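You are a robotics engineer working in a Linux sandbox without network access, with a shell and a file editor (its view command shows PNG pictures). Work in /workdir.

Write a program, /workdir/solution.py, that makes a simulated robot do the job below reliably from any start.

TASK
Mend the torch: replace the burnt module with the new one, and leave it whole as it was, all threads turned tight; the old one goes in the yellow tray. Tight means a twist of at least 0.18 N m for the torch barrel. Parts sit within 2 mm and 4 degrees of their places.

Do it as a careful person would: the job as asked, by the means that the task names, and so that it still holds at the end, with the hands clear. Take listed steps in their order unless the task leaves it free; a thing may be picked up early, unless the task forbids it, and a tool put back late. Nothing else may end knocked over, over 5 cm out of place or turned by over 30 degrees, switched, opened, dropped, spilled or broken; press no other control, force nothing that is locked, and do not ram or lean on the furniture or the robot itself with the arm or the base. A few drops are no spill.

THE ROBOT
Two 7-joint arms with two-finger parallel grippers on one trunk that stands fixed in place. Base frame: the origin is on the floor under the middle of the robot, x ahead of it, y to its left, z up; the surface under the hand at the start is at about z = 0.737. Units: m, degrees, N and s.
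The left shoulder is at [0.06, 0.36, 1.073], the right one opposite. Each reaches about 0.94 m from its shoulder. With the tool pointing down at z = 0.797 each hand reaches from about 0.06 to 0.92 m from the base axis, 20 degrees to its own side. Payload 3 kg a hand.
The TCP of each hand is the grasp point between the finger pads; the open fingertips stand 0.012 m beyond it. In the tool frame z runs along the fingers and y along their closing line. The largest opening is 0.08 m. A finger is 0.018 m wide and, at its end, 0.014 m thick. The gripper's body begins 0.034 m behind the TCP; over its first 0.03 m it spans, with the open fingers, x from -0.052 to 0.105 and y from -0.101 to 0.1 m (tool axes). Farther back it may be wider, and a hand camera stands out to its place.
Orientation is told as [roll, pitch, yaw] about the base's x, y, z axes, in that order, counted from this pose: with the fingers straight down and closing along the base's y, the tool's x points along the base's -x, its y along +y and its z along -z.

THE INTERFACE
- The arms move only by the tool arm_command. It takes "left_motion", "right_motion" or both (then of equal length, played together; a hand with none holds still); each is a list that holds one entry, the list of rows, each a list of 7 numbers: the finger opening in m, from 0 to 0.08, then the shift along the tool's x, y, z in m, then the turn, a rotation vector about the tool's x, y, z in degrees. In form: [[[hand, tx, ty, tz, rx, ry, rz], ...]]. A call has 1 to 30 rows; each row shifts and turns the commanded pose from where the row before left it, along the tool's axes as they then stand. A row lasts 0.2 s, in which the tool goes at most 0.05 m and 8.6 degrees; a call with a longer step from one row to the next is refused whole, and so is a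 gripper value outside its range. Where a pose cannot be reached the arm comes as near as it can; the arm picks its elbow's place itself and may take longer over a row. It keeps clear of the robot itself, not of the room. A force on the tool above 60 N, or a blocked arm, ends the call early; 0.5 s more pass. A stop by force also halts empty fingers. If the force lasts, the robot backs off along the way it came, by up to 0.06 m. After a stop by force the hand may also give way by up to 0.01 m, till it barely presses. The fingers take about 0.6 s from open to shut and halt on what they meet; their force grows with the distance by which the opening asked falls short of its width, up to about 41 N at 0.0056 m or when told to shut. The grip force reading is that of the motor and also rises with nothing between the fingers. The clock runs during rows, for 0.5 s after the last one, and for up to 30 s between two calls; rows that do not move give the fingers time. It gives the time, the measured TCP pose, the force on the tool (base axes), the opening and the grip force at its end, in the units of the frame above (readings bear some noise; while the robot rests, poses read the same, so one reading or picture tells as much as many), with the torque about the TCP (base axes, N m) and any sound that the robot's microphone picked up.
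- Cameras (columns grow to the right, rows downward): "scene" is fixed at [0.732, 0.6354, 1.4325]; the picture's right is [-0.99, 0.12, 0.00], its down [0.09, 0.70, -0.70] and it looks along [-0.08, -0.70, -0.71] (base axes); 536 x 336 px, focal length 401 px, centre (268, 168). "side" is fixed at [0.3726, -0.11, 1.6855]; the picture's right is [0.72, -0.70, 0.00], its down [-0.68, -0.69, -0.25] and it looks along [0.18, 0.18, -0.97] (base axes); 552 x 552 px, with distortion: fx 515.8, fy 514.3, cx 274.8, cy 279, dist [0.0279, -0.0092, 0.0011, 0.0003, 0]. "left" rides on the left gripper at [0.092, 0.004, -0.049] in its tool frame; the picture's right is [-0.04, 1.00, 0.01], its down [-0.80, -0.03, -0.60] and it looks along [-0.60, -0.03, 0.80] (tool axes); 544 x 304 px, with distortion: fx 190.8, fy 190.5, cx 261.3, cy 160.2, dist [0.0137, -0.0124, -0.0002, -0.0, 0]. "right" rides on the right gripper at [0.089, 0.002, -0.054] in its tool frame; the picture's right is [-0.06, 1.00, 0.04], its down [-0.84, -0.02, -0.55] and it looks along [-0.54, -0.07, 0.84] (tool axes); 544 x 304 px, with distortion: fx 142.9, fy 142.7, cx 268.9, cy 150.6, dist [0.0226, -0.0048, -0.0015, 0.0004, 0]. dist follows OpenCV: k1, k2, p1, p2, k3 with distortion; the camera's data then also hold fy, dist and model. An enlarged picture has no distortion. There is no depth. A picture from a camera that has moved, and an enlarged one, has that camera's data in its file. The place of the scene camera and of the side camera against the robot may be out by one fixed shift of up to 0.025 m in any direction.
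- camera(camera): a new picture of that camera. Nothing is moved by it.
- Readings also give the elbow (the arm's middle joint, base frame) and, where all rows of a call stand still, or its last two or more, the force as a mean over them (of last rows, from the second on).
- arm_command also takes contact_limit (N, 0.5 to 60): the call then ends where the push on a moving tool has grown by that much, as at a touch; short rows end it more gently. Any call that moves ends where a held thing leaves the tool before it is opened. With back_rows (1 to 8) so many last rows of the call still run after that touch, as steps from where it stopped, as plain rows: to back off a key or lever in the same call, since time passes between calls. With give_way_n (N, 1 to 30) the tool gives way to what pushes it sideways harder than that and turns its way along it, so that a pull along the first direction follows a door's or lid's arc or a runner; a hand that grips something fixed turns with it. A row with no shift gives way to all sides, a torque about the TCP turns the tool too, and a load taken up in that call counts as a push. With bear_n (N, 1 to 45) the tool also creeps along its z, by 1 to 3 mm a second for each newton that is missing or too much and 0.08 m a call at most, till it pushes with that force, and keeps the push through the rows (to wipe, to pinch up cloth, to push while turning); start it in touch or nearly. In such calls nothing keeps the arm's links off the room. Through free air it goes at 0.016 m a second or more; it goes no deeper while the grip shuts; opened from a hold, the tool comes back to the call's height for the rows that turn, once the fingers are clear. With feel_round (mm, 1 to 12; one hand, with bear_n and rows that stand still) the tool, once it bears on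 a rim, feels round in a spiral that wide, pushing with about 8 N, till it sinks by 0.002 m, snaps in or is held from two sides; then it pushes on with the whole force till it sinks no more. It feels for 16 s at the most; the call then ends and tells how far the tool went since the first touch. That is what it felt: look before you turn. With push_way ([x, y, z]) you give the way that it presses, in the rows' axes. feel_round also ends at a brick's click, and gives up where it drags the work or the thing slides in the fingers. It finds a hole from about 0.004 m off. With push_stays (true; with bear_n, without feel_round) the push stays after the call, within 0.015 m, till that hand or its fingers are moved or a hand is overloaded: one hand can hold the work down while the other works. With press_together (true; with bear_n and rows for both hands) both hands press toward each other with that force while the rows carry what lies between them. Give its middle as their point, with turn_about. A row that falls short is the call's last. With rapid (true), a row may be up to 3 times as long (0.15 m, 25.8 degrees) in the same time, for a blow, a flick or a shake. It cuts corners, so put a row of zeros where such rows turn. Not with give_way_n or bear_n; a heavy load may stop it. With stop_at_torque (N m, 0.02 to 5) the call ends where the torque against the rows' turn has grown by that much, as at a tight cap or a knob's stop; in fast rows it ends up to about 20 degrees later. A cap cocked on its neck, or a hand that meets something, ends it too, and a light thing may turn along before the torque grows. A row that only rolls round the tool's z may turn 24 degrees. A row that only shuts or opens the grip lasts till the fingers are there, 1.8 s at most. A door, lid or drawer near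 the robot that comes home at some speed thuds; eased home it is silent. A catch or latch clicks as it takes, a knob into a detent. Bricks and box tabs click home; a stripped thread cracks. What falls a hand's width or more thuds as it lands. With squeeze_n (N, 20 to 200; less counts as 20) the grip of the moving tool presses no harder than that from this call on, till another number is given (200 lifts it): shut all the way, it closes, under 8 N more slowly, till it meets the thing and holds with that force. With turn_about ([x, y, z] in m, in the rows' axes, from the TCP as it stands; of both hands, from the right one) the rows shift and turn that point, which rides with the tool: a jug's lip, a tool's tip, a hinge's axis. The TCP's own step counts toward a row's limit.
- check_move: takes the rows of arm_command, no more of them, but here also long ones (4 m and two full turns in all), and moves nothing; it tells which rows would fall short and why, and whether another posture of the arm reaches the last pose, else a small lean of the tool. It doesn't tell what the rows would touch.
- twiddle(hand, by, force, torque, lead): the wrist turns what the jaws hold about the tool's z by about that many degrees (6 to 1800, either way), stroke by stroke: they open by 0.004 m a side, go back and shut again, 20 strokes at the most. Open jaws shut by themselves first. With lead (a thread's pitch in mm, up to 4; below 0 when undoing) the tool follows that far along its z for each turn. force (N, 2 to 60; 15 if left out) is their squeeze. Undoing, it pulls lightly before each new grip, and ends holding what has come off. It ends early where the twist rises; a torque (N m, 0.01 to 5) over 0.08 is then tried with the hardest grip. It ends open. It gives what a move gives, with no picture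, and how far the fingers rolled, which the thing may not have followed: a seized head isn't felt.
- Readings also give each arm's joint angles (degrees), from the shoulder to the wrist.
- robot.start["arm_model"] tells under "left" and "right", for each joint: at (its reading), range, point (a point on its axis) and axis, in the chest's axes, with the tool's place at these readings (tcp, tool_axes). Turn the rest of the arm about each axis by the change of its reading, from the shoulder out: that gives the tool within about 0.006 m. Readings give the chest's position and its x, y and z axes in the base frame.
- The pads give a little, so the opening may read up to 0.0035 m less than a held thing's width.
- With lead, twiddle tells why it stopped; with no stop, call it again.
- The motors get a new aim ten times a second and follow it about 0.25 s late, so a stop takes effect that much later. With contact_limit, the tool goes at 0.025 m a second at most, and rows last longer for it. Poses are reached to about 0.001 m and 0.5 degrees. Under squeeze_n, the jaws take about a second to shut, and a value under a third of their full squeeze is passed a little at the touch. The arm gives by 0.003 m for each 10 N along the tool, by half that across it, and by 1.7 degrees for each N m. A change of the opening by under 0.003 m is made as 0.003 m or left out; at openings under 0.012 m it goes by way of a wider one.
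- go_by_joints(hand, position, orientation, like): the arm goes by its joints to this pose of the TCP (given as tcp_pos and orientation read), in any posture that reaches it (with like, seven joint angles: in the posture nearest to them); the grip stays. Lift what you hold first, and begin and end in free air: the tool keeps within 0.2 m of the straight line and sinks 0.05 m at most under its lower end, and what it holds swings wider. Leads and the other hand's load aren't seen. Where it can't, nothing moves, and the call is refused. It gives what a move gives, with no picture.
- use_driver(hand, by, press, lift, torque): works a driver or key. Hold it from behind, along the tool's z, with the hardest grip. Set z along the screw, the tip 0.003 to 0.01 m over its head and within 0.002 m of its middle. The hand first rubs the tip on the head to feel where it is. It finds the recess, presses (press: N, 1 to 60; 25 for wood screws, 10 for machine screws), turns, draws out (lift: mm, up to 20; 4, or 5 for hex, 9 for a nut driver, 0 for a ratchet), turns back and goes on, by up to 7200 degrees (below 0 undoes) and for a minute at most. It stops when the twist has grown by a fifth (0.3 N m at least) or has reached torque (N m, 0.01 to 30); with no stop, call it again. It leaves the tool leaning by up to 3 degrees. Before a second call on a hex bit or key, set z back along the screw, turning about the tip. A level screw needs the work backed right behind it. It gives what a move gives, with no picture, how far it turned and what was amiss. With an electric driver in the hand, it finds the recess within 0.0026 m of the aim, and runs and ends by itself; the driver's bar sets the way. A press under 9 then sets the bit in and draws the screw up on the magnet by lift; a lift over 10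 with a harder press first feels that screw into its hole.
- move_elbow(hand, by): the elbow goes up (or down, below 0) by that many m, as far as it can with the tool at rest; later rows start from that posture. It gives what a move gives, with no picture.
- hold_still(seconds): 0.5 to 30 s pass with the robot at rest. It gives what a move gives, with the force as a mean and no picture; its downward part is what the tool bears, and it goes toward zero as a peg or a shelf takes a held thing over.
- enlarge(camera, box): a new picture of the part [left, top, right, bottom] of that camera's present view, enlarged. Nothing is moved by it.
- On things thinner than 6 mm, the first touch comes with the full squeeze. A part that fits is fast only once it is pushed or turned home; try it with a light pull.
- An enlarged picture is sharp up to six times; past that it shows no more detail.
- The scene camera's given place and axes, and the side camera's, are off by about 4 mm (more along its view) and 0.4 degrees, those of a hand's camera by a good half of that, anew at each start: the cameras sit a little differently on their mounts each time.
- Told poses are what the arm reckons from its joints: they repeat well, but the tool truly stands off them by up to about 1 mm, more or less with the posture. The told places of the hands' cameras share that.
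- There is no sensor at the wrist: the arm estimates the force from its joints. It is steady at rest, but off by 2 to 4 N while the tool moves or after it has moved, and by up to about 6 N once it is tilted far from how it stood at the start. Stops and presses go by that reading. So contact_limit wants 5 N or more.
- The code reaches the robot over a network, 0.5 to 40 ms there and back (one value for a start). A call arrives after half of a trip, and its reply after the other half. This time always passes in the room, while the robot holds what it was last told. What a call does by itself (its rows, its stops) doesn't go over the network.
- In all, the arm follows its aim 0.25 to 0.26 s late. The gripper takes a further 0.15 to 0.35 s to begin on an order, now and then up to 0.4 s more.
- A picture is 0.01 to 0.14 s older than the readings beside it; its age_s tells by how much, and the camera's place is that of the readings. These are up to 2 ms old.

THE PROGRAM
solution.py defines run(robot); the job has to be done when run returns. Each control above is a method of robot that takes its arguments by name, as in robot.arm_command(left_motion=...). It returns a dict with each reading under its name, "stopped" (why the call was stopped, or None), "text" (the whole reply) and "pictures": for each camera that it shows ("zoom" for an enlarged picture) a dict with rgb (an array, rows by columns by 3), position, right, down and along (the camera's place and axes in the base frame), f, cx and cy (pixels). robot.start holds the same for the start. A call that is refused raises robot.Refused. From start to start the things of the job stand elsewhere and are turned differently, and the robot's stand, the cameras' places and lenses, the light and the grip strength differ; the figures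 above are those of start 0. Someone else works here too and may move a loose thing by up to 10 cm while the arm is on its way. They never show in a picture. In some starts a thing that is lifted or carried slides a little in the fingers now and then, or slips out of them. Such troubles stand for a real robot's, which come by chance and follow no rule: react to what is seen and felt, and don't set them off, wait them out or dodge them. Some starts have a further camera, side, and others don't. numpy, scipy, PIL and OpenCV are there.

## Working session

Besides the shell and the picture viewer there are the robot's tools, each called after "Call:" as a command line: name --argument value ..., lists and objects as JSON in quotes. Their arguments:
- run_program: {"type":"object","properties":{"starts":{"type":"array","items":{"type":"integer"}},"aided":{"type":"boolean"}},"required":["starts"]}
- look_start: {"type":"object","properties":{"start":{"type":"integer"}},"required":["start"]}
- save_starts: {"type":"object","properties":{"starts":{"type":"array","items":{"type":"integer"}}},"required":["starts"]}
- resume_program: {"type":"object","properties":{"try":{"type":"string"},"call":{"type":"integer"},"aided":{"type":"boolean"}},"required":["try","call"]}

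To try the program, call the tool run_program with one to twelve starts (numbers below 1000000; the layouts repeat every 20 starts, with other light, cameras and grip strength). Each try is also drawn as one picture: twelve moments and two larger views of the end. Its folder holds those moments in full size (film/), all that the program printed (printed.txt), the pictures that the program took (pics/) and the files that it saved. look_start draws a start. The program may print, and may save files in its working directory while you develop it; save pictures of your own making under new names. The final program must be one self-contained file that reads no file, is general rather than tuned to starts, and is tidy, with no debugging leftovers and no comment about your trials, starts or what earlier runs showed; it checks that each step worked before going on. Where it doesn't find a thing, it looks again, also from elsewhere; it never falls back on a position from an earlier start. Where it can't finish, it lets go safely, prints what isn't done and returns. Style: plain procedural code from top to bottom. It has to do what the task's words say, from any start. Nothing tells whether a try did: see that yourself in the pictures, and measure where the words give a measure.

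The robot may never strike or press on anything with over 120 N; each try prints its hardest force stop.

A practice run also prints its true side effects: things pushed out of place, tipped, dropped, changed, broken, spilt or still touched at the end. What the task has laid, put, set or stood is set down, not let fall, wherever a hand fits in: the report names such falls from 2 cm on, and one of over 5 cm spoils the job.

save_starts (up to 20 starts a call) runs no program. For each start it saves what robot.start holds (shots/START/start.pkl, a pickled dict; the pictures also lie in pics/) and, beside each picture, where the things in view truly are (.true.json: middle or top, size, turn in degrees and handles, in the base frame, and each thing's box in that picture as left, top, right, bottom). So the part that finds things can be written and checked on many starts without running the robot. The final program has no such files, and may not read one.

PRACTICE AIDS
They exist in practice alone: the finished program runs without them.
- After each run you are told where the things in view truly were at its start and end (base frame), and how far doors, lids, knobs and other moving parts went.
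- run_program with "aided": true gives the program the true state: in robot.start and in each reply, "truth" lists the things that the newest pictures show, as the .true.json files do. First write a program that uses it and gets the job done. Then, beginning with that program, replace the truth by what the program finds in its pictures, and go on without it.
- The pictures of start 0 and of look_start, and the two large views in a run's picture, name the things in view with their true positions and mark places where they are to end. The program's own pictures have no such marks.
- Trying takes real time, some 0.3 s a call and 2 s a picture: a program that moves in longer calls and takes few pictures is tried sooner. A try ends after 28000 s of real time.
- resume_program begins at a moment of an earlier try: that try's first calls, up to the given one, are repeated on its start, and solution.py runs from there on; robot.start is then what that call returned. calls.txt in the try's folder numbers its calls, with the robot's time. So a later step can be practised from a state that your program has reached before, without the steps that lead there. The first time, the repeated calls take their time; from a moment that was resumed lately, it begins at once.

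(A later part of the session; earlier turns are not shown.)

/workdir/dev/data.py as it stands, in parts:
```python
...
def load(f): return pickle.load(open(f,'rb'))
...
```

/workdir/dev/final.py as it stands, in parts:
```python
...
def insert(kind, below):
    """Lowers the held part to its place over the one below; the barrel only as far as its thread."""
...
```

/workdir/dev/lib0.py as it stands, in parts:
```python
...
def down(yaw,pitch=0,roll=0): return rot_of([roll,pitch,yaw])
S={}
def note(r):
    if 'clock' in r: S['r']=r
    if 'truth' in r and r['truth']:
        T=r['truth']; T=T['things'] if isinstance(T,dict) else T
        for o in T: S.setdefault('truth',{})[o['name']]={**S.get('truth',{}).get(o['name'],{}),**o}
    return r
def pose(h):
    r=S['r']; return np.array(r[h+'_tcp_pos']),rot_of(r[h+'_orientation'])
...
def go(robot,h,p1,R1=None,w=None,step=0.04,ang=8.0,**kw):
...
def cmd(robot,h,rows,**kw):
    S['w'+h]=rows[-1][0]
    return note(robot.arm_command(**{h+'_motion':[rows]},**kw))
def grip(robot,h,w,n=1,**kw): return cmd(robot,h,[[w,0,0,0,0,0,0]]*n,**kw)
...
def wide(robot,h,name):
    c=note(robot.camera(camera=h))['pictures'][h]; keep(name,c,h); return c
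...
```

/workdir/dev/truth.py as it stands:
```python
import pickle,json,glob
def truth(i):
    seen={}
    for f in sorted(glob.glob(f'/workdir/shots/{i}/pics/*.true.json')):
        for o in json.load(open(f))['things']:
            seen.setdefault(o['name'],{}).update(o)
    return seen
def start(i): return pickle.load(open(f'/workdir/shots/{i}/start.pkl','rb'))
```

```bash
cd /workdir; cat dev/lib0.py; ls dev; python3 - <<'E'
import pickle
z=pickle.load(open('runs/020_start3/p050.pkl','rb'))
for k,v in z['truth'].items(): print(k,{a:b for a,b in v.items() if a not in('box',)})
z=pickle.load(open('runs/020_start3/p049.pkl','rb'))
for k,v in z['truth'].items():
    if 'torch' in k: print(k,{a:b for a,b in v.items() if a in('centre','yaw','tilt')})
E
```

```text
import numpy as np, cv2, pickle
from scipy.spatial.transform import Rotation as Rot
R0=np.diag([-1.,1.,-1.])
def rot_of(o): return Rot.from_euler('xyz',o,degrees=True).as_matrix()@R0
def down(yaw,pitch=0,roll=0): return rot_of([roll,pitch,yaw])
S={}
def note(r):
    if 'clock' in r: S['r']=r
    if 'truth' in r and r['truth']:
        T=r['truth']; T=T['things'] if isinstance(T,dict) else T
        for o in T: S.setdefault('truth',{})[o['name']]={**S.get('truth',{}).get(o['name'],{}),**o}
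    return r
def pose(h):
    r=S['r']; return np.array(r[h+'_tcp_pos']),rot_of(r[h+'_orientation'])
def brief(h,tag=''):
    r=S['r']; print(tag,'t',r['clock'],'p',r[h+'_tcp_pos'],'o',r[h+'_orientation'],'F',r[h+'_wrist_force'],'M',r[h+'_moment'],'w',r[h+'_grip_width'],'g',r[h+'_finger_force'],'j',r[h+'_joint angles'],'stop',r['stopped'])
def rows_to(p,R,p1,R1,w,step=0.04,ang=8.0):
    d=np.array(p1)-p; rv=Rot.from_matrix(R.T@R1).as_rotvec()
    n=int(max(1,np.ceil(np.linalg.norm(d)/step),np.ceil(np.degrees(np.linalg.norm(rv))/ang)))
    rows=[]; dR=Rot.from_rotvec(rv/n).as_matrix()
    for k in range(n):
        rows.append([w,*map(float,R.T@d/n),*map(float,np.degrees(rv/n))]); R=R@dR
    return rows
def go(robot,h,p1,R1=None,w=None,step=0.04,ang=8.0,**kw):
    p,R=pose(h)
    if R1 is None: R1=R
    if w is None: w=S.get('w'+h,0.08)
    S['w'+h]=w
    rows=rows_to(p,R,p1,R1,w,step,ang)
    for i in range(0,len(rows),30):
        r=note(robot.arm_command(**{h+'_motion':[rows[i:i+30]]},**kw))
        if r['stopped']:
            if 'contact_limit' not in kw:
                brief(h,'UNEXPECTED'); note(robot.hold_still(seconds=2)); wide(robot,h,'lost'); show('after'); print([l for l in r['text'].split('\n') if not l.startswith(('left_','right_','chest'))]); raise StopIteration
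            break
    return r
def cmd(robot,h,rows,**kw):
    S['w'+h]=rows[-1][0]
    return note(robot.arm_command(**{h+'_motion':[rows]},**kw))
def grip(robot,h,w,n=1,**kw): return cmd(robot,h,[[w,0,0,0,0,0,0]]*n,**kw)
def proj(c,P):
    d=np.atleast_2d(P)-c['position']; z=d@c['along']; x=d@c['right']/z; y=d@c['down']/z
    if 'dist' in c:
        k1,k2,p1,p2,k3=c['dist']; r2=x*x+y*y; g=1+k1*r2+k2*r2**2+k3*r2**3
        x,y=x*g+2*p1*x*y+p2*(r2+2*x*x),y*g+p1*(r2+2*y*y)+2*p2*x*y
    return np.stack([c['f']*x+c['cx'],c.get('fy',c['f'])*y+c['cy']],-1)
def save(name,c):
    cv2.imwrite(name+'.png',c['rgb'][:,:,::-1]); pickle.dump(c,open(name+'.pkl','wb'))
def zoom(robot,cam,P,rad,name=None,c=None):
    if c is None: c=note(robot.camera(camera=cam))['pictures'][cam]
    u,v=proj(c,P)[0]; r=rad*c['f']/((np.array(P)-c['position'])@c['along'])
    H,W=c['rgb'].shape[:2]
    box=[int(max(0,u-r)),int(max(0,v-r)),int(min(W,u+r)),int(min(H,v+r))]
    z=robot.enlarge(camera=cam,box=box)
    z=z['pictures']['zoom']

    if name: save(name,z)
    return z
def show(tag):
    print(tag,{n.split()[-1] if 'torch' in n else n:(o.get('centre'),o.get('yaw'),o.get('tilt'),o.get('foot_top_z')) for n,o in S['truth'].items() if 'torch' in n or 'module' in n})
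def mount(robot,h):
    c=robot.start['pictures'][h]; p=np.array(robot.start[h+'_tcp_pos']); R=rot_of(robot.start[h+'_orientation'])
    m={k:v for k,v in c.items() if k!='rgb'}; m['position']=R.T@(c['position']-p)
    for k in('right','down','along'): m[k]=R.T@c[k]
    return m
def cam_now(robot,h):
    if 'm'+h not in S: S['m'+h]=mount(robot,h)
    c=dict(S['m'+h]); p,R=pose(h); c['position']=p+R@c['position']
    for k in('right','down','along'): c[k]=R@c[k]
    return c
def keep(name,c,h):
    c=dict(c); c['pose']=pose(h); c['hand']=h; c['truth']=dict(S['truth']); c['width']=S['r'][h+'_grip_width']; c['joints']=S['r'][h+'_joint angles']
    pickle.dump(c,open(name+'.pkl','wb'))
def wide(robot,h,name):
    c=note(robot.camera(camera=h))['pictures'][h]; keep(name,c,h); return c
def close(robot,h,P,rad,name):
    c=cam_now(robot,h)
    u,v=proj(c,P)[0]; r=max(26,rad*c['f']/((np.array(P)-c['position'])@c['along']))
    box=[int(max(0,u-r)),int(max(0,v-r)),int(min(544,u+r)),int(min(304,v+r))]
    z=note(robot.enlarge(camera=h,box=box))['pictures']['zoom']; keep(name,z,h); return z
aided.py
build.sh
cal.pkl
cal2.pkl
data.py
final.py
fits.pkl
harness.py
learn.py
lib0.py
m.png
m1.png
m2.png
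m_scene.png
m_side.png
maps.py
mont.py
p_feel.py
p_marg.py
p_tip.py
p_tip2.py
p_tip3.py
pv.py
showmap.py
t1.py
t2.py
t3.py
t4.py
t5.py
t6.py
t7.py
t8.py
t9.py
truth.py
v.py
vis.py
new module {'name': 'new module', 'centre': [0.508, -0.08, 0.748], 'size': [0.028, 0.028, 0.027], 'yaw': 92.0, 'tilt': 0, 'foot_top_z': [0.734, 0.761]}
torch reflector {'name': 'torch reflector', 'centre': [0.517, 0.059, 0.818], 'size': [0.041, 0.041, 0.027], 'yaw': -90.0, 'tilt': 0, 'foot_top_z': [0.804, 0.831]}
torch lens {'name': 'torch lens', 'centre': [0.517, 0.059, 0.834], 'size': [0.041, 0.041, 0.017], 'yaw': -90.0, 'tilt': 0, 'foot_top_z': [0.826, 0.843]}
torch barrel {'name': 'torch barrel', 'centre': [0.517, 0.058, 0.819], 'size': [0.054, 0.054, 0.059], 'yaw': -178.0, 'tilt': 0, 'foot_top_z': [0.79, 0.849]}
burnt module {'name': 'burnt module', 'centre': [0.517, 0.059, 0.8], 'size': [0.028, 0.028, 0.027], 'yaw': -90.0, 'tilt': 0, 'foot_top_z': [0.786, 0.813]}
yellow tray {'name': 'yellow tray', 'top': [0.41, 0.055, 0.738], 'size': [0.109, 0.082, 0.021], 'yaw': 113.0, 'centre': [0.41, 0.055, 0.744], 'tilt': 0, 'foot_top_z': [0.734, 0.755]}
tumbler {'name': 'tumbler', 'centre': [0.515, 0.282, 0.78], 'size': [0.08, 0.078, 0.092], 'yaw': -13.0, 'tilt': 0, 'foot_top_z': [0.734, 0.826]}
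tea jar {'name': 'tea jar', 'centre': [0.752, -0.348, 0.785], 'size': [0.072, 0.072, 0.101], 'yaw': -133.0, 'tilt': 0, 'foot_top_z': [0.734, 0.836]}
leaflet {'name': 'leaflet', 'centre': [0.701, 0.019, 0.867], 'size': [0.42, 0.193, 0.265], 'yaw': -98.0, 'tilt': 0, 'foot_top_z': [0.734, 0.999]}
flat brown box lid flap {'name': 'flat brown box lid flap', 'centre': [0.504, -0.328, 0.736], 'handles': [[0.504, -0.318, 0.736]], 'moves': 'turns', 'axis': [1.0, 0.0, 0.0], 'pivot': [0.504, -0.345, 0.736], 'now': 0.0, 'shut_open': [90.0, 0.0]}
torch case {'name': 'torch case', 'centre': [0.517, 0.058, 0.771], 'size': [0.066, 0.054, 0.045], 'yaw': -90.0, 'tilt': 0, 'foot_top_z': [0.748, 0.794]}
flat brown box right lid wing {'name': 'flat brown box right lid wing', 'centre': [0.612, -0.419, 0.736], 'handles': [[0.623, -0.41, 0.736]], 'moves': 'turns', 'axis': [0.0, -1.0, 0.0], 'pivot': [0.596, -0.422, 0.736], 'now': 0.0, 'shut_open': [90.0, 0.0]}
flat brown box lid {'name': 'flat brown box lid', 'centre': [0.504, -0.422, 0.736], 'moves': 'turns', 'axis': [1.0, 0.0, 0.0], 'pivot': [0.504, -0.498, 0.736], 'now': 0.0, 'shut_open': [90.0, 0.0]}
flat brown box left lid wing {'name': 'flat brown box left lid wing', 'centre': [0.396, -0.418, 0.736], 'handles': [[0.385, -0.409, 0.736]], 'moves': 'turns', 'axis': [0.0, 1.0, 0.0], 'pivot': [0.412, -0.421, 0.736], 'now': 0.0, 'shut_open': [90.0, 0.0]}
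flat brown box right back ear {'name': 'flat brown box right back ear', 'centre': [0.621, -0.521, 0.736], 'handles': [[0.617, -0.503, 0.736]], 'moves': 'turns', 'axis': [1.0, 0.0, 0.0], 'pivot': [0.622, -0.545, 0.736], 'now': 0.0, 'shut_open': [90.0, 0.0]}
flat brown box left back ear {'name': 'flat brown box left back ear', 'centre': [0.386, -0.52, 0.736], 'handles': [[0.394, -0.502, 0.736]], 'moves': 'turns', 'axis': [1.0, 0.0, 0.0], 'pivot': [0.385, -0.544, 0.736], 'now': 0.0, 'shut_open': [90.0, 0.0]}
flat brown box left side {'name': 'flat brown box left side', 'centre': [0.385, -0.622, 0.736], 'moves': 'turns', 'axis': [0.0, 1.0, 0.0], 'pivot': [0.407, -0.622, 0.736], 'now': 0.0, 'shut_open': [90.0, 0.0]}
flat brown box back wall {'name': 'flat brown box back wall', 'centre': [0.504, -0.52, 0.736], 'moves': 'turns', 'axis': [1.0, 0.0, 0.0], 'pivot': [0.503, -0.541, 0.736], 'now': -0.0, 'shut_open': [90.0, 0.0]}
flat brown box {'name': 'flat brown box', 'centre': [0.503, -0.623, 0.736], 'size': [0.193, 0.163, 0.003], 'yaw': 0.0, 'tilt': 0, 'foot_top_z': [0.734, 0.737]}
flat brown box front wall {'name': 'flat brown box front wall', 'centre': [0.503, -0.726, 0.736], 'moves': 'turns', 'axis': [-1.0, 0.0, 0.0], 'pivot': [0.503, -0.704, 0.736], 'now': -0.0, 'shut_open': [90.0, 0.0]}
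wire {'name': 'wire', 'centre': [0.445, 0.453, 0.8], 'moves': 'turns', 'axis': [1.0, 0.0, -0.03], 'pivot': [0.444, 0.453, 0.789], 'now': -0.0, 'shut_open': [0.0, 80.0]}
red lock peg {'name': 'red lock peg', 'centre': [0.443, 0.426, 0.755], 'size': [0.013, 0.013, 0.029], 'yaw': -90.0, 'tilt': 0, 'foot_top_z': [0.74, 0.769]}
thick yellow wire {'name': 'thick yellow wire', 'centre': [0.444, 0.453, 0.763], 'size': [0.007, 0.005, 0.051], 'yaw': -90.0, 'tilt': 2, 'foot_top_z': [0.738, 0.789]}
thick grey wire {'name': 'thick grey wire', 'centre': [0.444, 0.48, 0.763], 'size': [0.007, 0.005, 0.051], 'yaw': -90.0, 'tilt': 2, 'foot_top_z': [0.738, 0.789]}
torch reflector {'centre': [0.516, 0.059, 0.809], 'yaw': -90.0, 'tilt': 0}
torch lens {'centre': [0.516, 0.059, 0.826], 'yaw': -90.0, 'tilt': 0}
torch barrel {'centre': [0.516, 0.058, 0.811], 'yaw': -178.0, 'tilt': 0}
torch case {'centre': [0.516, 0.058, 0.763], 'yaw': -90.0, 'tilt': 0}
```

```bash
cd /workdir; cat > dev/p_stuck.py <<'E'
def st(tag):
    T=S['truth']; b=T['torch barrel']; c=T['torch case']; r=S['r']
    print(tag,'B',b['centre'],b['yaw'],b['tilt'],'C',c['centre'],c['yaw'],c['tilt'],'z',r['left_tcp_pos'][2],'y',r['left_orientation'][2],'F',r['left_wrist_force'],'M',r['left_moment'][2],r['stopped'] or '')
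def run(robot):
    note(robot.start); h='left'; wide(robot,h,'a'); S['wleft']=0
    st('0'); p,R=pose(h)
    go(robot,h,p+[0,0,.008],step=.002); st('up')
    go(robot,h,p,step=.002,contact_limit=10); st('dn')
    for k in range(3):
        grip(robot,h,.066); st('open')
        go(robot,h,p,down(-100)); st('back')
        grip(robot,h,0,squeeze_n=200); st('shut')
        for j in range(3):
            cmd(robot,h,[[0,0,0,0,0,0,-16.6]]*3); st('t')
E
cat dev/lib0.py dev/p_stuck.py > solution.py
```

```text
(no output)
```

Call:
resume_program --try "020_start3" --call 188 --aided true

```text
start 3: the program ran to its end; ended at 288 s after 21 calls; force stops 0; side effects: hl barrel is still touched; picture: runs/021_start3/film.png
truly, at the start (base frame, m): new module middle [0.508, -0.08, 0.748], turned 92.0 degrees; torch reflector middle [0.516, 0.059, 0.809], turned -90.0 degrees; torch lens middle [0.516, 0.059, 0.826], turned -90.0 degrees; torch barrel middle [0.516, 0.059, 0.805], turned -90.0 degrees; burnt module middle [0.516, 0.059, 0.791], turned -90.0 degrees; yellow tray top [0.41, 0.055, 0.738], turned 113.0 degrees; tumbler middle [0.515, 0.282, 0.78], turned -13.0 degrees; tea jar middle [0.752, -0.348, 0.785], turned -133.0 degrees; leaflet middle [0.701, 0.019, 0.867], turned -98.0 degrees; flat brown box lid flap middle [0.504, -0.328, 0.736], turned to 0.0 degrees (shut 90.0, open 0.0); torch case middle [0.516, 0.059, 0.763], turned -90.0 degrees; flat brown box right lid wing middle [0.612, -0.419, 0.736], turned to 0.0 degrees (shut 90.0, open 0.0); flat brown box lid middle [0.504, -0.422, 0.736], turned to 0.0 degrees (shut 90.0, open 0.0); yellow tray middle [0.41, 0.055, 0.744], turned 113.0 degrees; flat brown box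 left lid wing middle [0.396, -0.418, 0.736], turned to 0.0 degrees (shut 90.0, open 0.0); flat brown box right back ear middle [0.621, -0.521, 0.736], turned to 0.0 degrees (shut 90.0, open 0.0)
truly, at the end (base frame, m): new module middle [0.508, -0.08, 0.748], turned 92.0 degrees; torch reflector middle [0.514, 0.059, 0.81], turned -66.0 degrees; torch lens middle [0.514, 0.058, 0.826], turned -67.0 degrees; torch barrel middle [0.515, 0.058, 0.811], turned -175.0 degrees; burnt module middle [0.515, 0.059, 0.791], turned -70.0 degrees; yellow tray top [0.41, 0.055, 0.738], turned 113.0 degrees; torch case middle [0.516, 0.059, 0.763], turned -89.0 degrees; yellow tray middle [0.41, 0.055, 0.744], turned 113.0 degrees; leaflet middle [0.701, 0.019, 0.867], turned -98.0 degrees; tumbler middle [0.515, 0.282, 0.78], turned -13.0 degrees; flat brown box left back ear middle [0.386, -0.52, 0.736], turned to 0.0 degrees (shut 90.0, open 0.0); flat brown box left side middle [0.385, -0.622, 0.736], turned to 0.0 degrees (shut 90.0, open 0.0); flat brown box lid flap middle [0.504, -0.328, 0.736], turned to 0.0 degrees (shut 90.0, open 0.0); flat brown box left lid wing middle [0.396, -0.418, 0.736], turned to 0.0 degrees (shut 90.0, open 0.0); flat brown box back wall middle [0.504, -0.52, 0.736], turned to -0.0 degrees (shut 90.0, open 0.0); flat brown box middle [0.503, -0.623, 0.736], turned 0.0 degrees
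truly, parts that move: flat brown box lid flap turns from 90 (shut) to 0 (open) degrees: 0 at the start, 0 to 0 on the way, 0 at the end; flat brown box right lid wing turns from 90 (shut) to 0 (open) degrees: 0 at the start, 0 to 0 on the way, 0 at the end; flat brown box lid turns from 90 (shut) to 0 (open) degrees: 0 at the start, 0 to 0 on the way, 0 at the end; flat brown box left lid wing turns from 90 (shut) to 0 (open) degrees: 0 at the start, 0 to 0 on the way, 0 at the end; flat brown box right back ear turns from 90 (shut) to 0 (open) degrees: 0 at the start, 0 to 0 on the way, 0 at the end; flat brown box left back ear turns from 90 (shut) to 0 (open) degrees: 0 at the start, 0 to 0 on the way, 0 at the end; flat brown box left side turns from 90 (shut) to 0 (open) degrees: 0 at the start, 0 to 0 on the way, 0 at the end; flat brown box back wall turns from 90 (shut) to 0 (open) degrees: -0 at the start, -0 to -0 on the way, -0 at the end
0 B [0.516, 0.058, 0.811] -178.0 0 C [0.516, 0.058, 0.763] -90.0 0 z 0.8283 y -19.9 F [-0.3, 0.2, -0.4] M 0.17 
up B [0.517, 0.058, 0.819] -178.0 0 C [0.517, 0.058, 0.771] -90.0 0 z 0.8368 y -20.0 F [0.5, 0.7, -0.9] M 0.06 
dn B [0.516, 0.058, 0.811] -178.0 0 C [0.516, 0.058, 0.763] -90.0 0 z 0.8285 y -20.0 F [0.1, 1.4, -0.5] M 0.11 
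open B [0.516, 0.058, 0.811] -178.0 0 C [0.516, 0.058, 0.763] -90.0 0 z 0.8285 y -20.0 F [0.2, 0.9, 0.4] M 0.09 
back B [0.516, 0.058, 0.811] -178.0 0 C [0.516, 0.058, 0.763] -90.0 0 z 0.8281 y -99.9 F [-1.0, 0.3, -1.1] M 0.03 
shut B [0.515, 0.059, 0.811] -178.0 1 C [0.516, 0.059, 0.763] -90.0 1 z 0.8283 y -99.9 F [-0.8, 0.6, -1.1] M 0.03 
t B [0.516, 0.059, 0.811] -175.0 0 C [0.516, 0.059, 0.763] -89.0 0 z 0.8285 y -51.6 F [1.3, -0.3, 1.5] M -0.86 
t B [0.514, 0.059, 0.811] -175.0 2 C [0.516, 0.059, 0.763] -89.0 2 z 0.8286 y -2.7 F [2.0, 2.5, 3.9] M -1.43 
t B [0.513, 0.056, 0.813] -176.0 3 C [0.515, 0.058, 0.765] -89.0 3 z 0.8291 y 48.0 F [1.7, 4.7, 3.1] M -0.81 
open B [0.516, 0.059, 0.811] -177.0 0 C [0.516, 0.059, 0.763] -90.0 0 z 0.8291 y 47.7 F [-0.2, 0.0, -1.7] M 0.19 
back B [0.516, 0.059, 0.811] -177.0 0 C [0.516, 0.059, 0.763] -90.0 0 z 0.8276 y -98.2 F [0.0, 0.2, 0.6] M 0.06 
shut B [0.515, 0.059, 0.811] -177.0 0 C [0.516, 0.059, 0.763] -90.0 0 z 0.8277 y -98.1 F [0.1, -0.1, 0.4] M 0.05 
t B [0.516, 0.059, 0.811] -175.0 0 C [0.516, 0.059, 0.763] -89.0 0 z 0.8284 y -50.5 F [2.8, 0.3, -1.2] M -1.07 
t B [0.515, 0.059, 0.811] -175.0 1 C [0.516, 0.059, 0.763] -89.0 1 z 0.8286 y -0.7 F [3.8, 2.0, 0.3] M -1.15 
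t B [0.515, 0.057, 0.812] -176.0 2 C [0.516, 0.058, 0.764] -89.0 2 z 0.8292 y 49.7 F [2.9, 3.6, 1.4] M -1.06 
open B [0.516, 0.058, 0.811] -176.0 0 C [0.516, 0.058, 0.763] -90.0 0 z 0.8293 y 49.9 F [0.8, 0.6, -0.9] M 0.06 
back B [0.516, 0.058, 0.811] -176.0 0 C [0.516, 0.058, 0.763] -90.0 0 z 0.8261 y -98.7 F [0.0, -0.1, -0.6] M 0.09 
shut B [0.515, 0.059, 0.811] -177.0 1 C [0.516, 0.059, 0.763] -90.0 1 z 0.8264 y -98.6 F [0.2, -0.2, -0.3] M 0.07 
t B [0.516, 0.059, 0.811] -175.0 1 C [0.516, 0.059, 0.763] -89.0 1 z 0.8266 y -51.1 F [4.8, 2.8, 1.5] M -1.09 
t B [0.515, 0.058, 0.811] -175.0 1 C [0.516, 0.059, 0.763] -89.0 1 z 0.8266 y -1.3 F [2.6, 4.3, 1.5] M -1.31 
t B [0.515, 0.058, 0.811] -175.0 1 C [0.516, 0.059, 0.763] -89.0 1 z 0.8267 y 49.4 F [2.5, 1.1, -0.2] M -0.97
```

```bash
cd /workdir
cat > dev/p_stuck.py <<'E'
def st(tag):
    T=S['truth']; b=T['torch barrel']; c=T['torch case']; r=S['r']
    print(tag,'B',b['centre'],b['yaw'],b['tilt'],'C',c['centre'][2],c['yaw'],c['tilt'],'z',r['left_tcp_pos'][2],'y',r['left_orientation'][2],'Fz',r['left_wrist_force'][2],'M',r['left_moment'][2],(r['stopped'] or '')[:150])
def run(robot):
    note(robot.start); h='left'; wide(robot,h,'a'); S['wleft']=0
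    st('0'); p,R=pose(h)
    for j in range(3):
        cmd(robot,h,[[0,0,0,0,0,0,10]]*3); st('cw')
    for j in range(5):
        cmd(robot,h,[[0,0,0,0,0,0,-10]]*3,stop_at_torque=0.5); st('ccw')
    go(robot,h,p+[0,0,.008],step=.002); st('up')
    go(robot,h,p,step=.002,contact_limit=10); st('dn')
E
cat dev/lib0.py dev/p_stuck.py > solution.py; sed -n '/look_round/,$p' runs/020_start27/log.txt | cut -c1-180 | sed -n '4,26p'
```

```text
 121  170.1 p028 shut_on barrel dw -0.6 
 124  171.6 p030 case_follows False 
 125  171.6 p031 measure v1 a7 HELD barrel sup 0.91 at [684.3 93.1 92.4] tilt 0.1 home [-0.6 0.6 15.4] | err [0.3 1.1 1.3] true tilt 0 
 125  171.6 p031 check_hold in hand [0.6 0.7 10.3] lean -0.1 
 127  171.6 p031 best_pose barrel [685.0 252.0 43.0] [0.0 -0.0 -20.0] unreach 2 
 128  174.0 p031 PRINT Trouble: stopped in row 6 (left hand): the held thing left the tool; the commanded pose is now the measured one
 130  174.0 p031 best_pose barrel [685.0 252.0 43.0] [0.0 -0.0 -20.0] unreach 2 
 132  179.3 p031 move carry top 255 end 68 
 165  209.4 p040 find_tray {'centre': array([ 0.555, -0.095]), 'yaw': 0, 'support': np.float64(0.9197310533648123)} true [[0.554, -0.093, 0.758], 86.0] 
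 165  209.4 p040 sweep barrel 11799x1 [685.0 93.0 84.0]:0.90 [685.0 93.0 72.0]:0.76 [681.0 93.0 96.0]:0.64 [695.0 95.0 32.0]:0.55 
 171  220.2 p043 measure v3 a1 barrel sup 0.80 at [684.3 92.6 84.7] tilt 0.1 home [-0.5 0.0 7.8] | err [0.3 0.6 1.6] true tilt 0 
 171  220.2 p043 sweep new module 29778x1 [647.0 -107.0 15.0]:0.90 [642.0 -102.0 15.0]:0.47 [715.0 35.0 15.0]:0.25 [800.0 -92.0 15.0]:0.24 
 178  232.2 p046 measure v3 a1 new module sup 0.72 at [646.2 -106.7 14.8] tilt 0.9 | err [2.2 0.3 0.7] true tilt 0 
 178  232.2 p046 look_round ['barrel', 'optics', 'new module', 'burnt module'] (3s)
 180  236.4 p047 measure v1 a1 barrel sup 0.88 at [684.4 92.1 84.9] tilt 0.1 home [-0.4 -0.5 7.9] | err [0.4 0.1 1.8] true tilt 0 
 182  239.1 p048 measure v1 a1 barrel sup 0.90 at [684.3 92.5 84.7] tilt 0.0 home [-0.6 -0.1 7.7] | err [0.3 0.5 1.5] true tilt 0 
 187  243.8 p048 shut_on barrel dw -1.3 
 190  245.3 p050 case_follows True 
 214  304.1 p050 shut_on barrel dw -1.0 
 217  305.6 p052 case_follows False 
 218  305.6 p053 measure v1 a7 HELD barrel sup 0.39 at [683.2 94.8 83.9] tilt 14.9 home [-1.6 2.2 6.9] | err [-2.8 -1.2 -8.2] true tilt 2 
 218  305.6 p053 check_hold in hand [-0.3 -3.2 22.6] lean -14.7 
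 220  305.6 p053 best_pose barrel [680.0 238.0 54.0] [0.0 -15.0 -20.0] unreach 4 
```

Call:
resume_program --try "020_start3" --call 188 --aided true

```text
start 3: the program ran to its end; ended at 266 s after 11 calls; force stops 0; side effects: hl barrel is still touched; picture: runs/022_start3/film.png
truly, at the start (base frame, m): new module middle [0.508, -0.08, 0.748], turned 92.0 degrees; torch reflector middle [0.516, 0.059, 0.809], turned -90.0 degrees; torch lens middle [0.516, 0.059, 0.826], turned -90.0 degrees; torch barrel middle [0.516, 0.059, 0.805], turned -90.0 degrees; burnt module middle [0.516, 0.059, 0.791], turned -90.0 degrees; yellow tray top [0.41, 0.055, 0.738], turned 113.0 degrees; tumbler middle [0.515, 0.282, 0.78], turned -13.0 degrees; tea jar middle [0.752, -0.348, 0.785], turned -133.0 degrees; leaflet middle [0.701, 0.019, 0.867], turned -98.0 degrees; flat brown box lid flap middle [0.504, -0.328, 0.736], turned to 0.0 degrees (shut 90.0, open 0.0); torch case middle [0.516, 0.059, 0.763], turned -90.0 degrees; flat brown box right lid wing middle [0.612, -0.419, 0.736], turned to 0.0 degrees (shut 90.0, open 0.0); flat brown box lid middle [0.504, -0.422, 0.736], turned to 0.0 degrees (shut 90.0, open 0.0); yellow tray middle [0.41, 0.055, 0.744], turned 113.0 degrees; flat brown box left lid wing middle [0.396, -0.418, 0.736], turned to 0.0 degrees (shut 90.0, open 0.0); flat brown box right back ear middle [0.621, -0.521, 0.736], turned to 0.0 degrees (shut 90.0, open 0.0)
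truly, at the end (base frame, m): new module middle [0.508, -0.08, 0.748], turned 92.0 degrees; torch reflector middle [0.516, 0.06, 0.81], turned -90.0 degrees; torch lens middle [0.517, 0.06, 0.826], turned -91.0 degrees; torch barrel middle [0.516, 0.06, 0.811], turned -119.0 degrees; yellow tray top [0.41, 0.055, 0.738], turned 113.0 degrees; torch case middle [0.516, 0.059, 0.763], turned -90.0 degrees; yellow tray middle [0.41, 0.055, 0.744], turned 113.0 degrees; leaflet middle [0.701, 0.019, 0.867], turned -98.0 degrees; tumbler middle [0.515, 0.282, 0.78], turned -13.0 degrees; flat brown box left back ear middle [0.386, -0.52, 0.736], turned to 0.0 degrees (shut 90.0, open 0.0); flat brown box left side middle [0.385, -0.622, 0.736], turned to 0.0 degrees (shut 90.0, open 0.0); flat brown box lid flap middle [0.504, -0.328, 0.736], turned to 0.0 degrees (shut 90.0, open 0.0); flat brown box left lid wing middle [0.396, -0.418, 0.736], turned to 0.0 degrees (shut 90.0, open 0.0); flat brown box back wall middle [0.504, -0.52, 0.736], turned to -0.0 degrees (shut 90.0, open 0.0); flat brown box middle [0.503, -0.623, 0.736], turned 0.0 degrees; flat brown box left front ear middle [0.385, -0.728, 0.736], turned to -0.0 degrees (shut 90.0, open 0.0)
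truly, parts that move: flat brown box lid flap turns from 90 (shut) to 0 (open) degrees: 0 at the start, 0 to 0 on the way, 0 at the end; flat brown box right lid wing turns from 90 (shut) to 0 (open) degrees: 0 at the start, 0 to 0 on the way, 0 at the end; flat brown box lid turns from 90 (shut) to 0 (open) degrees: 0 at the start, 0 to 0 on the way, 0 at the end; flat brown box left lid wing turns from 90 (shut) to 0 (open) degrees: 0 at the start, 0 to 0 on the way, 0 at the end; flat brown box right back ear turns from 90 (shut) to 0 (open) degrees: 0 at the start, 0 to 0 on the way, 0 at the end; flat brown box left back ear turns from 90 (shut) to 0 (open) degrees: 0 at the start, 0 to 0 on the way, 0 at the end; flat brown box left side turns from 90 (shut) to 0 (open) degrees: 0 at the start, 0 to 0 on the way, 0 at the end; flat brown box back wall turns from 90 (shut) to 0 (open) degrees: -0 at the start, -0 to -0 on the way, -0 at the end
0 B [0.516, 0.058, 0.811] -178.0 0 C 0.763 -90.0 0 z 0.8283 y -19.9 Fz -0.4 M 0.17 
cw B [0.516, 0.058, 0.811] 152.0 0 C 0.763 -90.0 0 z 0.8284 y -49.8 Fz 1.8 M 0.14 
cw B [0.516, 0.058, 0.811] 122.0 1 C 0.763 -90.0 1 z 0.8284 y -79.9 Fz -0.1 M 0.04 
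cw B [0.516, 0.058, 0.811] 92.0 1 C 0.763 -90.0 1 z 0.8282 y -110.1 Fz 0.4 M 0.25 
ccw B [0.516, 0.058, 0.811] 122.0 1 C 0.763 -90.0 1 z 0.8283 y -79.8 Fz -0.5 M 0.0 
ccw B [0.517, 0.058, 0.811] 152.0 1 C 0.763 -90.0 1 z 0.8284 y -50.0 Fz -0.6 M 0.2 
ccw B [0.517, 0.058, 0.811] -178.0 1 C 0.763 -90.0 0 z 0.8285 y -19.5 Fz -0.9 M 0.08 
ccw B [0.517, 0.058, 0.811] -148.0 1 C 0.763 -90.0 0 z 0.8285 y 10.3 Fz 0.6 M -0.1 
ccw B [0.516, 0.059, 0.811] -118.0 1 C 0.763 -90.0 0 z 0.8286 y 40.1 Fz 0.5 M 0.15 
up B [0.516, 0.059, 0.818] -118.0 1 C 0.763 -90.0 0 z 0.8356 y 40.0 Fz -1.4 M 0.19 
dn B [0.516, 0.06, 0.811] -119.0 0 C 0.763 -90.0 0 z 0.8287 y 40.0 Fz -1.8 M 0.19
```

```bash
cd /workdir
sed -n '/look_round/,$p' runs/020_start28/log.txt | cut -c1-170 | sed -n '2,48p'; cat dev/pv.py; python3 - <<'E'
import sys; sys.path.insert(0,'dev')
from truth import *
out=[]
for i in range(40):
    T=truth(i)
    try:
        b,c=T['torch barrel'],T['torch case']; out.append((i,round((b['centre'][2]-c['centre'][2])/b['size'][2]*61.4,1),round(b['yaw']-c['yaw'])))
    except Exception as e: pass
print(out)
E
```

```text
  80   80.8 p027 measure v1 a1 barrel sup 0.74 at [442.4 72.6 72.6] tilt 0.2 home [-0.2 -0.4 0.5] | err [0.4 -0.4 0.0] true tilt 0 
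  82   82.9 p028 measure v1 a1 barrel sup 0.71 at [442.5 72.4 72.5] tilt 0.1 home [-0.1 -0.7 0.4] | err [0.5 -0.6 -0.1] true tilt 0 
 123  177.4 p028 shut_on barrel dw -3.5 
 126  178.9 p030 case_follows False 
 127  178.9 p031 measure v1 a7 HELD barrel sup 0.75 at [453.1 66.9 84.1] tilt 17.8 | err [0.1 -0.1 0.6] true tilt 18 
 127  178.9 p031 check_hold in hand [-13.3 0.2 12.5] lean -17.2 
 129  178.9 p031 best_pose barrel [307.0 79.0 39.0] [0.0 -17.0 -20.0] unreach 0 
 131  184.7 p031 move carry top 166 end 80 
 132  184.7 p032 measure v1 a7 HELD barrel sup 0.76 at [323.4 72.9 72.3] tilt 1.7 | err [0.4 -0.1 0.8] true tilt 2 
 132  184.7 p032 check_hold in hand [-14.0 -0.3 12.7] lean -17.1 
 135  191.4 p032 lower high 0.5 F [-3.6, 4.1, 14.6] 
 144  204.3 p035 measure v3 a1 barrel sup 0.72 at [321.8 73.1 30.1] tilt 0.1 | err [-0.2 0.1 -0.4] true tilt 0 
 146  204.3 p035 best_pose optics [443.0 73.0 78.0] [0.0 0.0 -20.0] unreach 0 
 149  209.7 p036 measure v1 a1 optics sup 0.22 at [448.0 67.4 76.2] tilt 1.5 home [5.3 -5.7 -0.1] | err [5.0 -2.6 -2.3] true tilt 8 
 149  209.7 p036 PRINT Trouble: the optics is not where it was
 179  235.3 p045 find_tray {'centre': array([ 0.33, -0.07]), 'yaw': 42, 'support': np.float64(0.803367094666775)} true [[0.327, -0.07, 0.757], -44.0] 
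 179  235.3 p045 sweep barrel 8813x1 [321.0 75.0 30.0]:0.92 [329.0 67.0 30.0]:0.58 [333.0 79.0 30.0]:0.50 [313.0 67.0 30.0]:0.40 
 186  247.6 p048 measure v3 a1 barrel sup 0.64 at [322.3 72.9 30.0] tilt 0.1 | err [0.3 -0.1 -0.5] true tilt 0 
 186  247.6 p048 sweep optics 21819x1 [448.0 68.0 76.0]:0.74 [445.0 68.0 84.0]:0.65 [443.0 68.0 91.0]:0.46 [443.0 68.0 71.0]:0.41 
 192  257.9 p051 measure v3 a1 optics sup 0.76 at [444.0 69.8 78.2] tilt 9.0 home [1.3 -3.3 1.9] | err [1.0 -0.2 -0.3] true tilt 8 
 192  257.9 p051 sweep new module 21608x1 [433.0 -17.0 14.0]:0.86 [433.0 118.0 14.0]:0.19 [478.0 26.0 14.0]:0.19 [480.0 121.0 14.0]:0.19 
 199  268.8 p054 measure v3 a1 new module sup 0.82 at [431.1 -16.6 14.7] tilt 0.0 | err [0.1 0.4 1.2] true tilt 0 
 199  268.8 p054 look_round ['barrel', 'optics', 'new module', 'burnt module'] (4s)
 201  268.8 p054 best_pose optics [444.0 70.0 80.0] [0.0 0.0 -60.0] unreach 0 
 204  272.9 p055 measure v1 a1 optics sup 0.75 at [443.5 70.0 79.0] tilt 9.0 home [0.8 -3.1 2.7] | err [0.5 -0.0 0.5] true tilt 8 
 206  275.3 p056 measure v1 a1 optics sup 0.70 at [443.6 70.4 78.6] tilt 8.6 home [1.0 -2.7 2.3] | err [0.6 0.4 0.1] true tilt 8 
 208  278.1 p056 shut_on optics dw -0.9 
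 210  279.8 p057 measure v1 a7 HELD optics sup 0.77 at [443.9 70.0 98.4] tilt 9.2 home [1.3 -3.1 22.1] | err [0.9 -0.0 -0.1] true tilt 9 
 210  279.8 p057 check_hold in hand [-0.9 0.1 1.9] lean -9.0 
 212  279.8 p057 best_pose optics [401.0 213.0 16.0] [0.0 -9.0 -20.0] unreach 0 
 214  283.6 p057 move carry top 105 end 47 
 215  283.6 p058 measure v1 a7 HELD optics sup 0.80 at [402.1 213.5 44.9] tilt 1.0 | err [0.1 0.5 0.4] true tilt 1 
 215  283.6 p058 check_hold in hand [-0.7 0.2 1.7] lean -9.1 
 219  290.0 p058 lower high 0.4 F [-0.6, 1.3, 1.2] 
 228  302.8 p061 measure v3 a1 optics sup 0.74 at [403.0 212.8 14.5] tilt 0.4 | err [-0.0 -0.2 0.9] true tilt 0 
 230  302.8 p061 best_pose burnt module [443.0 73.0 67.0] [0.0 0.0 -20.0] unreach 0 
 232  307.2 p062 measure v1 a1 burnt module sup 0.66 at [442.3 72.1 57.8] tilt 0.1 home [-0.4 -0.9 -0.1] | err [0.3 0.1 0.3] true tilt 0 
 234  309.4 p063 measure v1 a1 burnt module sup 0.68 at [443.3 72.2 58.1] tilt 0.8 home [0.6 -0.9 0.2] | err [1.3 0.2 0.6] true tilt 0 
 238  313.6 p063 shut_on burnt module dw -0.9 
 240  315.3 p064 measure v1 a7 HELD burnt module sup 0.78 at [441.5 72.1 78.4] tilt 0.4 home [-1.2 -0.9 20.5] | err [0.5 0.1 0.8] true tilt 0 
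 240  315.3 p064 check_hold in hand [1.5 -0.2 7.9] lean 0.4 
 242  315.3 p064 best_pose burnt module [329.0 -71.0 26.0] [0.0 0.0 -118.0] unreach 0 
 244  318.9 p064 PRINT Trouble: stopped in row 9 (left hand): the held thing left the tool; the commanded pose is now the measured one
 274  341.4 p073 find_tray {'centre': array([ 0.3, -0.1]), 'yaw': -108, 'support': np.float64(0.7193077171998541)} true [[0.298, -0.102, 0.757], -17.0] 
 274  341.4 p073 sweep barrel 9147x1 [321.0 75.0 30.0]:0.91 [329.0 67.0 30.0]:0.61 [329.0 83.0 30.0]:0.46 [313.0 67.0 30.0]:0.42 
 281  353.5 p076 measure v3 a1 barrel sup 0.70 at [322.1 73.2 30.3] tilt 0.1 | err [0.1 0.2 -0.2] true tilt 0 
 281  353.5 p076 sweep optics 22734x1 [405.0 213.0 14.0]:0.44 [443.0 71.0 14.0]:0.35 [443.0 78.0 14.0]:0.30 [435.0 71.0 14.0]:0.28 
# pv.py COLS SCALE RUNDIR n n n-m [RUNDIR n ...] -> dev/m2.png
import sys,pickle,cv2,numpy as np
sys.path.insert(0,'/workdir/dev'); from mont import montage
def pic(d,n):
    v=pickle.load(open(f'/workdir/runs/{d}/p{n:03d}.pkl','rb')); v['rgb']=cv2.imdecode(v.pop('png'),1); return v
if __name__=='__main__':
    ims=[];lab=[]
    for a in sys.argv[3:]:
        if 'start' in a: d=a; continue
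        r=[int(x) for x in a.split('-')]
        for n in range(r[0],r[-1]+1): ims.append(np.ascontiguousarray(pic(d,n)['rgb'][:,:,::-1])); lab.append(f"{d.split('start')[1]}:{n}")
    montage(ims,int(sys.argv[1]),'/workdir/dev/m2.png',float(sys.argv[2]),lab)
[(1, 44.6, 0), (2, 43.9, 0), (3, 43.7, 0), (4, 45.2, 0), (5, 44.3, 0), (6, 44.2, 0), (7, 44.1, 0), (8, 44.0, 0), (10, 44.1, 0), (12, 44.2, 0), (13, 44.7, 0), (17, 44.6, 0), (20, 45.8, 159), (21, 44.6, 0), (22, 43.9, 0), (23, 43.7, 0), (24, 45.2, 0), (25, 44.3, 0), (26, 44.2, 0), (27, 44.1, 0), (28, 44.0, 0), (30, 44.1, 0), (31, 43.7, 0), (32, 44.2, 0), (33, 44.7, 0), (34, 44.5, 0), (35, 46.3, 255), (37, 44.6, 0), (38, 45.8, 165), (39, 47.3, 55)]
```

```bash
cd /workdir; sed -n '104,124p' runs/020_start28/calls.txt | tr '\n' ';'; cat > dev/p_stuck.py <<'E'
def st(tag):
    T=S['truth']; b=T['torch barrel']; c=T['torch case']; r=S['r']
    print(tag,'B',b['centre'],b['yaw'],b['tilt'],'C',c['centre'][2],c['tilt'],'p',r['left_tcp_pos'],'y',r['left_orientation'][2],'F',r['left_wrist_force'],'M',r['left_moment'][2],'w',r['left_grip_width'],(r['stopped'] or '')[:150])
def run(robot):
    note(robot.start); h='left'; wide(robot,h,'a'); w=S['wleft']=round(robot.start['left_grip_width'],3)
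    st('0'); p,R=pose(h); p[:2]=[.4425,.0724]
    for k in range(3):
        go(robot,h,p,down(-100))
        grip(robot,h,0,squeeze_n=200); st('shut')
        cmd(robot,h,[[0,0,0,0,0,0,-15]]*10); st('t')
        grip(robot,h,w); st('open')
    go(robot,h,p,down(-20)); st('back')
    grip(robot,h,0,squeeze_n=200); st('shut')
E
cat dev/lib0.py dev/p_stuck.py > solution.py
```

```text
104 131.7 s arm_command;105 133.2 s arm_command;106 137.5 s arm_command;107 139.0 s arm_command;108 141.5 s arm_command;109 143.1 s arm_command;110 147.4 s arm_command;111 149.0 s arm_command;112 151.5 s arm_command;113 153.0 s arm_command;114 157.4 s arm_command;115 159.1 s arm_command;116 161.6 s arm_command;117 163.2 s arm_command;118 167.5 s arm_command;119 169.1 s arm_command;120 171.8 s arm_command;121 173.3 s arm_command;122 175.8 s arm_command;123 177.4 s arm_command;124 177.4 s enlarge;
```

Call:
resume_program --try "020_start28" --call 109 --aided true

```text
start 28: the program ran to its end; ended at 176 s after 15 calls; force stops 0; side effects: the hand isn't clear of hl burnt; picture: runs/023_start28/film.png
truly, at the start (base frame, m): new module middle [0.431, -0.017, 0.76], turned 180.0 degrees; torch reflector middle [0.442, 0.073, 0.823], turned -89.0 degrees; torch lens middle [0.442, 0.073, 0.84], turned -89.0 degrees; torch barrel middle [0.442, 0.073, 0.819], turned -89.0 degrees; burnt module middle [0.442, 0.073, 0.804], turned -89.0 degrees; yellow tray top [0.327, -0.07, 0.751], turned -44.0 degrees; tumbler middle [0.612, -0.284, 0.793], turned -13.0 degrees; flat brown box right lid wing middle [0.547, -0.404, 0.748], turned to 0.0 degrees (shut 90.0, open 0.0); flat brown box lid flap middle [0.438, -0.314, 0.748], turned to 0.0 degrees (shut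 90.0, open 0.0); red lock peg middle [0.363, 0.436, 0.768], turned -89.0 degrees; leaflet middle [0.709, 0.043, 0.879], turned -92.0 degrees; flat brown box lid middle [0.439, -0.408, 0.748], turned to 0.0 degrees (shut 90.0, open 0.0); flat brown box right back ear middle [0.558, -0.505, 0.748], turned to 0.0 degrees (shut 90.0, open 0.0); torch case middle [0.442, 0.073, 0.776], turned -89.0 degrees; flat brown box back wall middle [0.44, -0.506, 0.748], turned to -0.0 degrees (shut 90.0, open 0.0); flat brown box left lid wing middle [0.33, -0.406, 0.748], turned to 0.0 degrees (shut 90.0, open 0.0)
truly, at the end (base frame, m): new module middle [0.438, -0.021, 0.76], turned -173.0 degrees; torch reflector middle [0.385, -0.04, 0.771], turned -48.0 degrees; torch lens middle [0.372, -0.054, 0.772], turned -14.0 degrees; torch barrel middle [0.384, -0.039, 0.774], turned 134.0 degrees; burnt module middle [0.442, 0.072, 0.804], turned -103.0 degrees; yellow tray top [0.318, -0.08, 0.751], turned -49.0 degrees; torch case middle [0.442, 0.072, 0.776], turned -89.0 degrees; yellow tray middle [0.318, -0.08, 0.757], turned -49.0 degrees; leaflet middle [0.709, 0.043, 0.879], turned -92.0 degrees; flat brown box left side middle [0.323, -0.611, 0.748], turned to 0.0 degrees (shut 90.0, open 0.0); flat brown box left back ear middle [0.322, -0.508, 0.748], turned to 0.0 degrees (shut 90.0, open 0.0); red lock peg middle [0.363, 0.436, 0.768], turned -89.0 degrees; flat brown box middle [0.442, -0.609, 0.748], turned 1.0 degrees; flat brown box back wall middle [0.44, -0.506, 0.748], turned to -0.0 degrees (shut 90.0, open 0.0); flat brown box lid flap middle [0.438, -0.314, 0.748], turned to 0.0 degrees (shut 90.0, open 0.0); tumbler middle [0.612, -0.284, 0.793], turned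 -13.0 degrees
truly, parts that move: flat brown box right lid wing turns from 90 (shut) to 0 (open) degrees: 0 at the start, 0 to 0 on the way, 0 at the end; flat brown box lid flap turns from 90 (shut) to 0 (open) degrees: 0 at the start, 0 to 0 on the way, 0 at the end; flat brown box lid turns from 90 (shut) to 0 (open) degrees: 0 at the start, 0 to 0 on the way, 0 at the end; flat brown box right back ear turns from 90 (shut) to 0 (open) degrees: 0 at the start, 0 to 0 on the way, 0 at the end; flat brown box back wall turns from 90 (shut) to 0 (open) degrees: -0 at the start, -0 to -0 on the way, -0 at the end; flat brown box left lid wing turns from 90 (shut) to 0 (open) degrees: 0 at the start, 0 to 0 on the way, 0 at the end; flat brown box left side turns from 90 (shut) to 0 (open) degrees: 0 at the start, 0 to 0 on the way, 0 at the end; flat brown box left back ear turns from 90 (shut) to 0 (open) degrees: 0 at the start, 0 to 0 on the way, 0 at the end
0 B [0.442, 0.072, 0.824] 95.0 0 C 0.776 0 p [0.4433, 0.0742, 0.8383] y 49.9 F [-1.7, 0.7, -1.5] M -0.06 w 0.0664 
shut B [0.442, 0.072, 0.824] 95.0 0 C 0.776 0 p [0.4415, 0.0667, 0.8371] y -100.7 F [-2.6, 1.8, 0.0] M 0.1 w 0.0538 
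t B [0.44, 0.069, 0.827] -116.0 3 C 0.778 3 p [0.4433, 0.073, 0.8402] y 49.6 F [-1.8, 18.0, 10.1] M 0.11 w 0.0536 
open B [0.387, -0.034, 0.782] 80.0 109 C 0.776 0 p [0.4433, 0.072, 0.8403] y 49.7 F [-2.5, 0.2, -1.2] M 0.17 w 0.0656 
shut B [0.384, -0.039, 0.774] 134.0 90 C 0.776 0 p [0.4419, 0.0663, 0.8351] y -100.3 F [0.0, 0.6, -0.6] M 0.09 w 0.0 
t B [0.384, -0.039, 0.774] 134.0 90 C 0.776 0 p [0.4415, 0.0666, 0.8351] y 49.9 F [-1.9, 0.0, 0.1] M 0.18 w 0.0 
open B [0.384, -0.039, 0.774] 134.0 90 C 0.776 0 p [0.4416, 0.0666, 0.8351] y 49.9 F [-1.2, -0.2, -0.1] M 0.16 w 0.0664 
shut B [0.384, -0.039, 0.774] 134.0 90 C 0.776 0 p [0.4427, 0.0722, 0.8386] y -100.3 F [-2.7, 0.7, -0.3] M 0.1 w 0.0 
t B [0.384, -0.039, 0.774] 134.0 90 C 0.776 0 p [0.4424, 0.0721, 0.8388] y 50.3 F [-2.6, -0.4, -1.7] M 0.14 w 0.0 
open B [0.384, -0.039, 0.774] 134.0 90 C 0.776 0 p [0.4426, 0.072, 0.8389] y 49.7 F [-1.5, -0.3, -1.5] M 0.21 w 0.0655 
back B [0.384, -0.039, 0.774] 134.0 90 C 0.776 0 p [0.4426, 0.0719, 0.8377] y -20.0 F [-2.6, 0.8, 0.2] M 0.19 w 0.0655 
shut B [0.384, -0.039, 0.774] 134.0 90 C 0.776 0 p [0.4427, 0.072, 0.8374] y -19.9 F [-2.5, 0.8, 0.3] M 0.16 w 0.0
```

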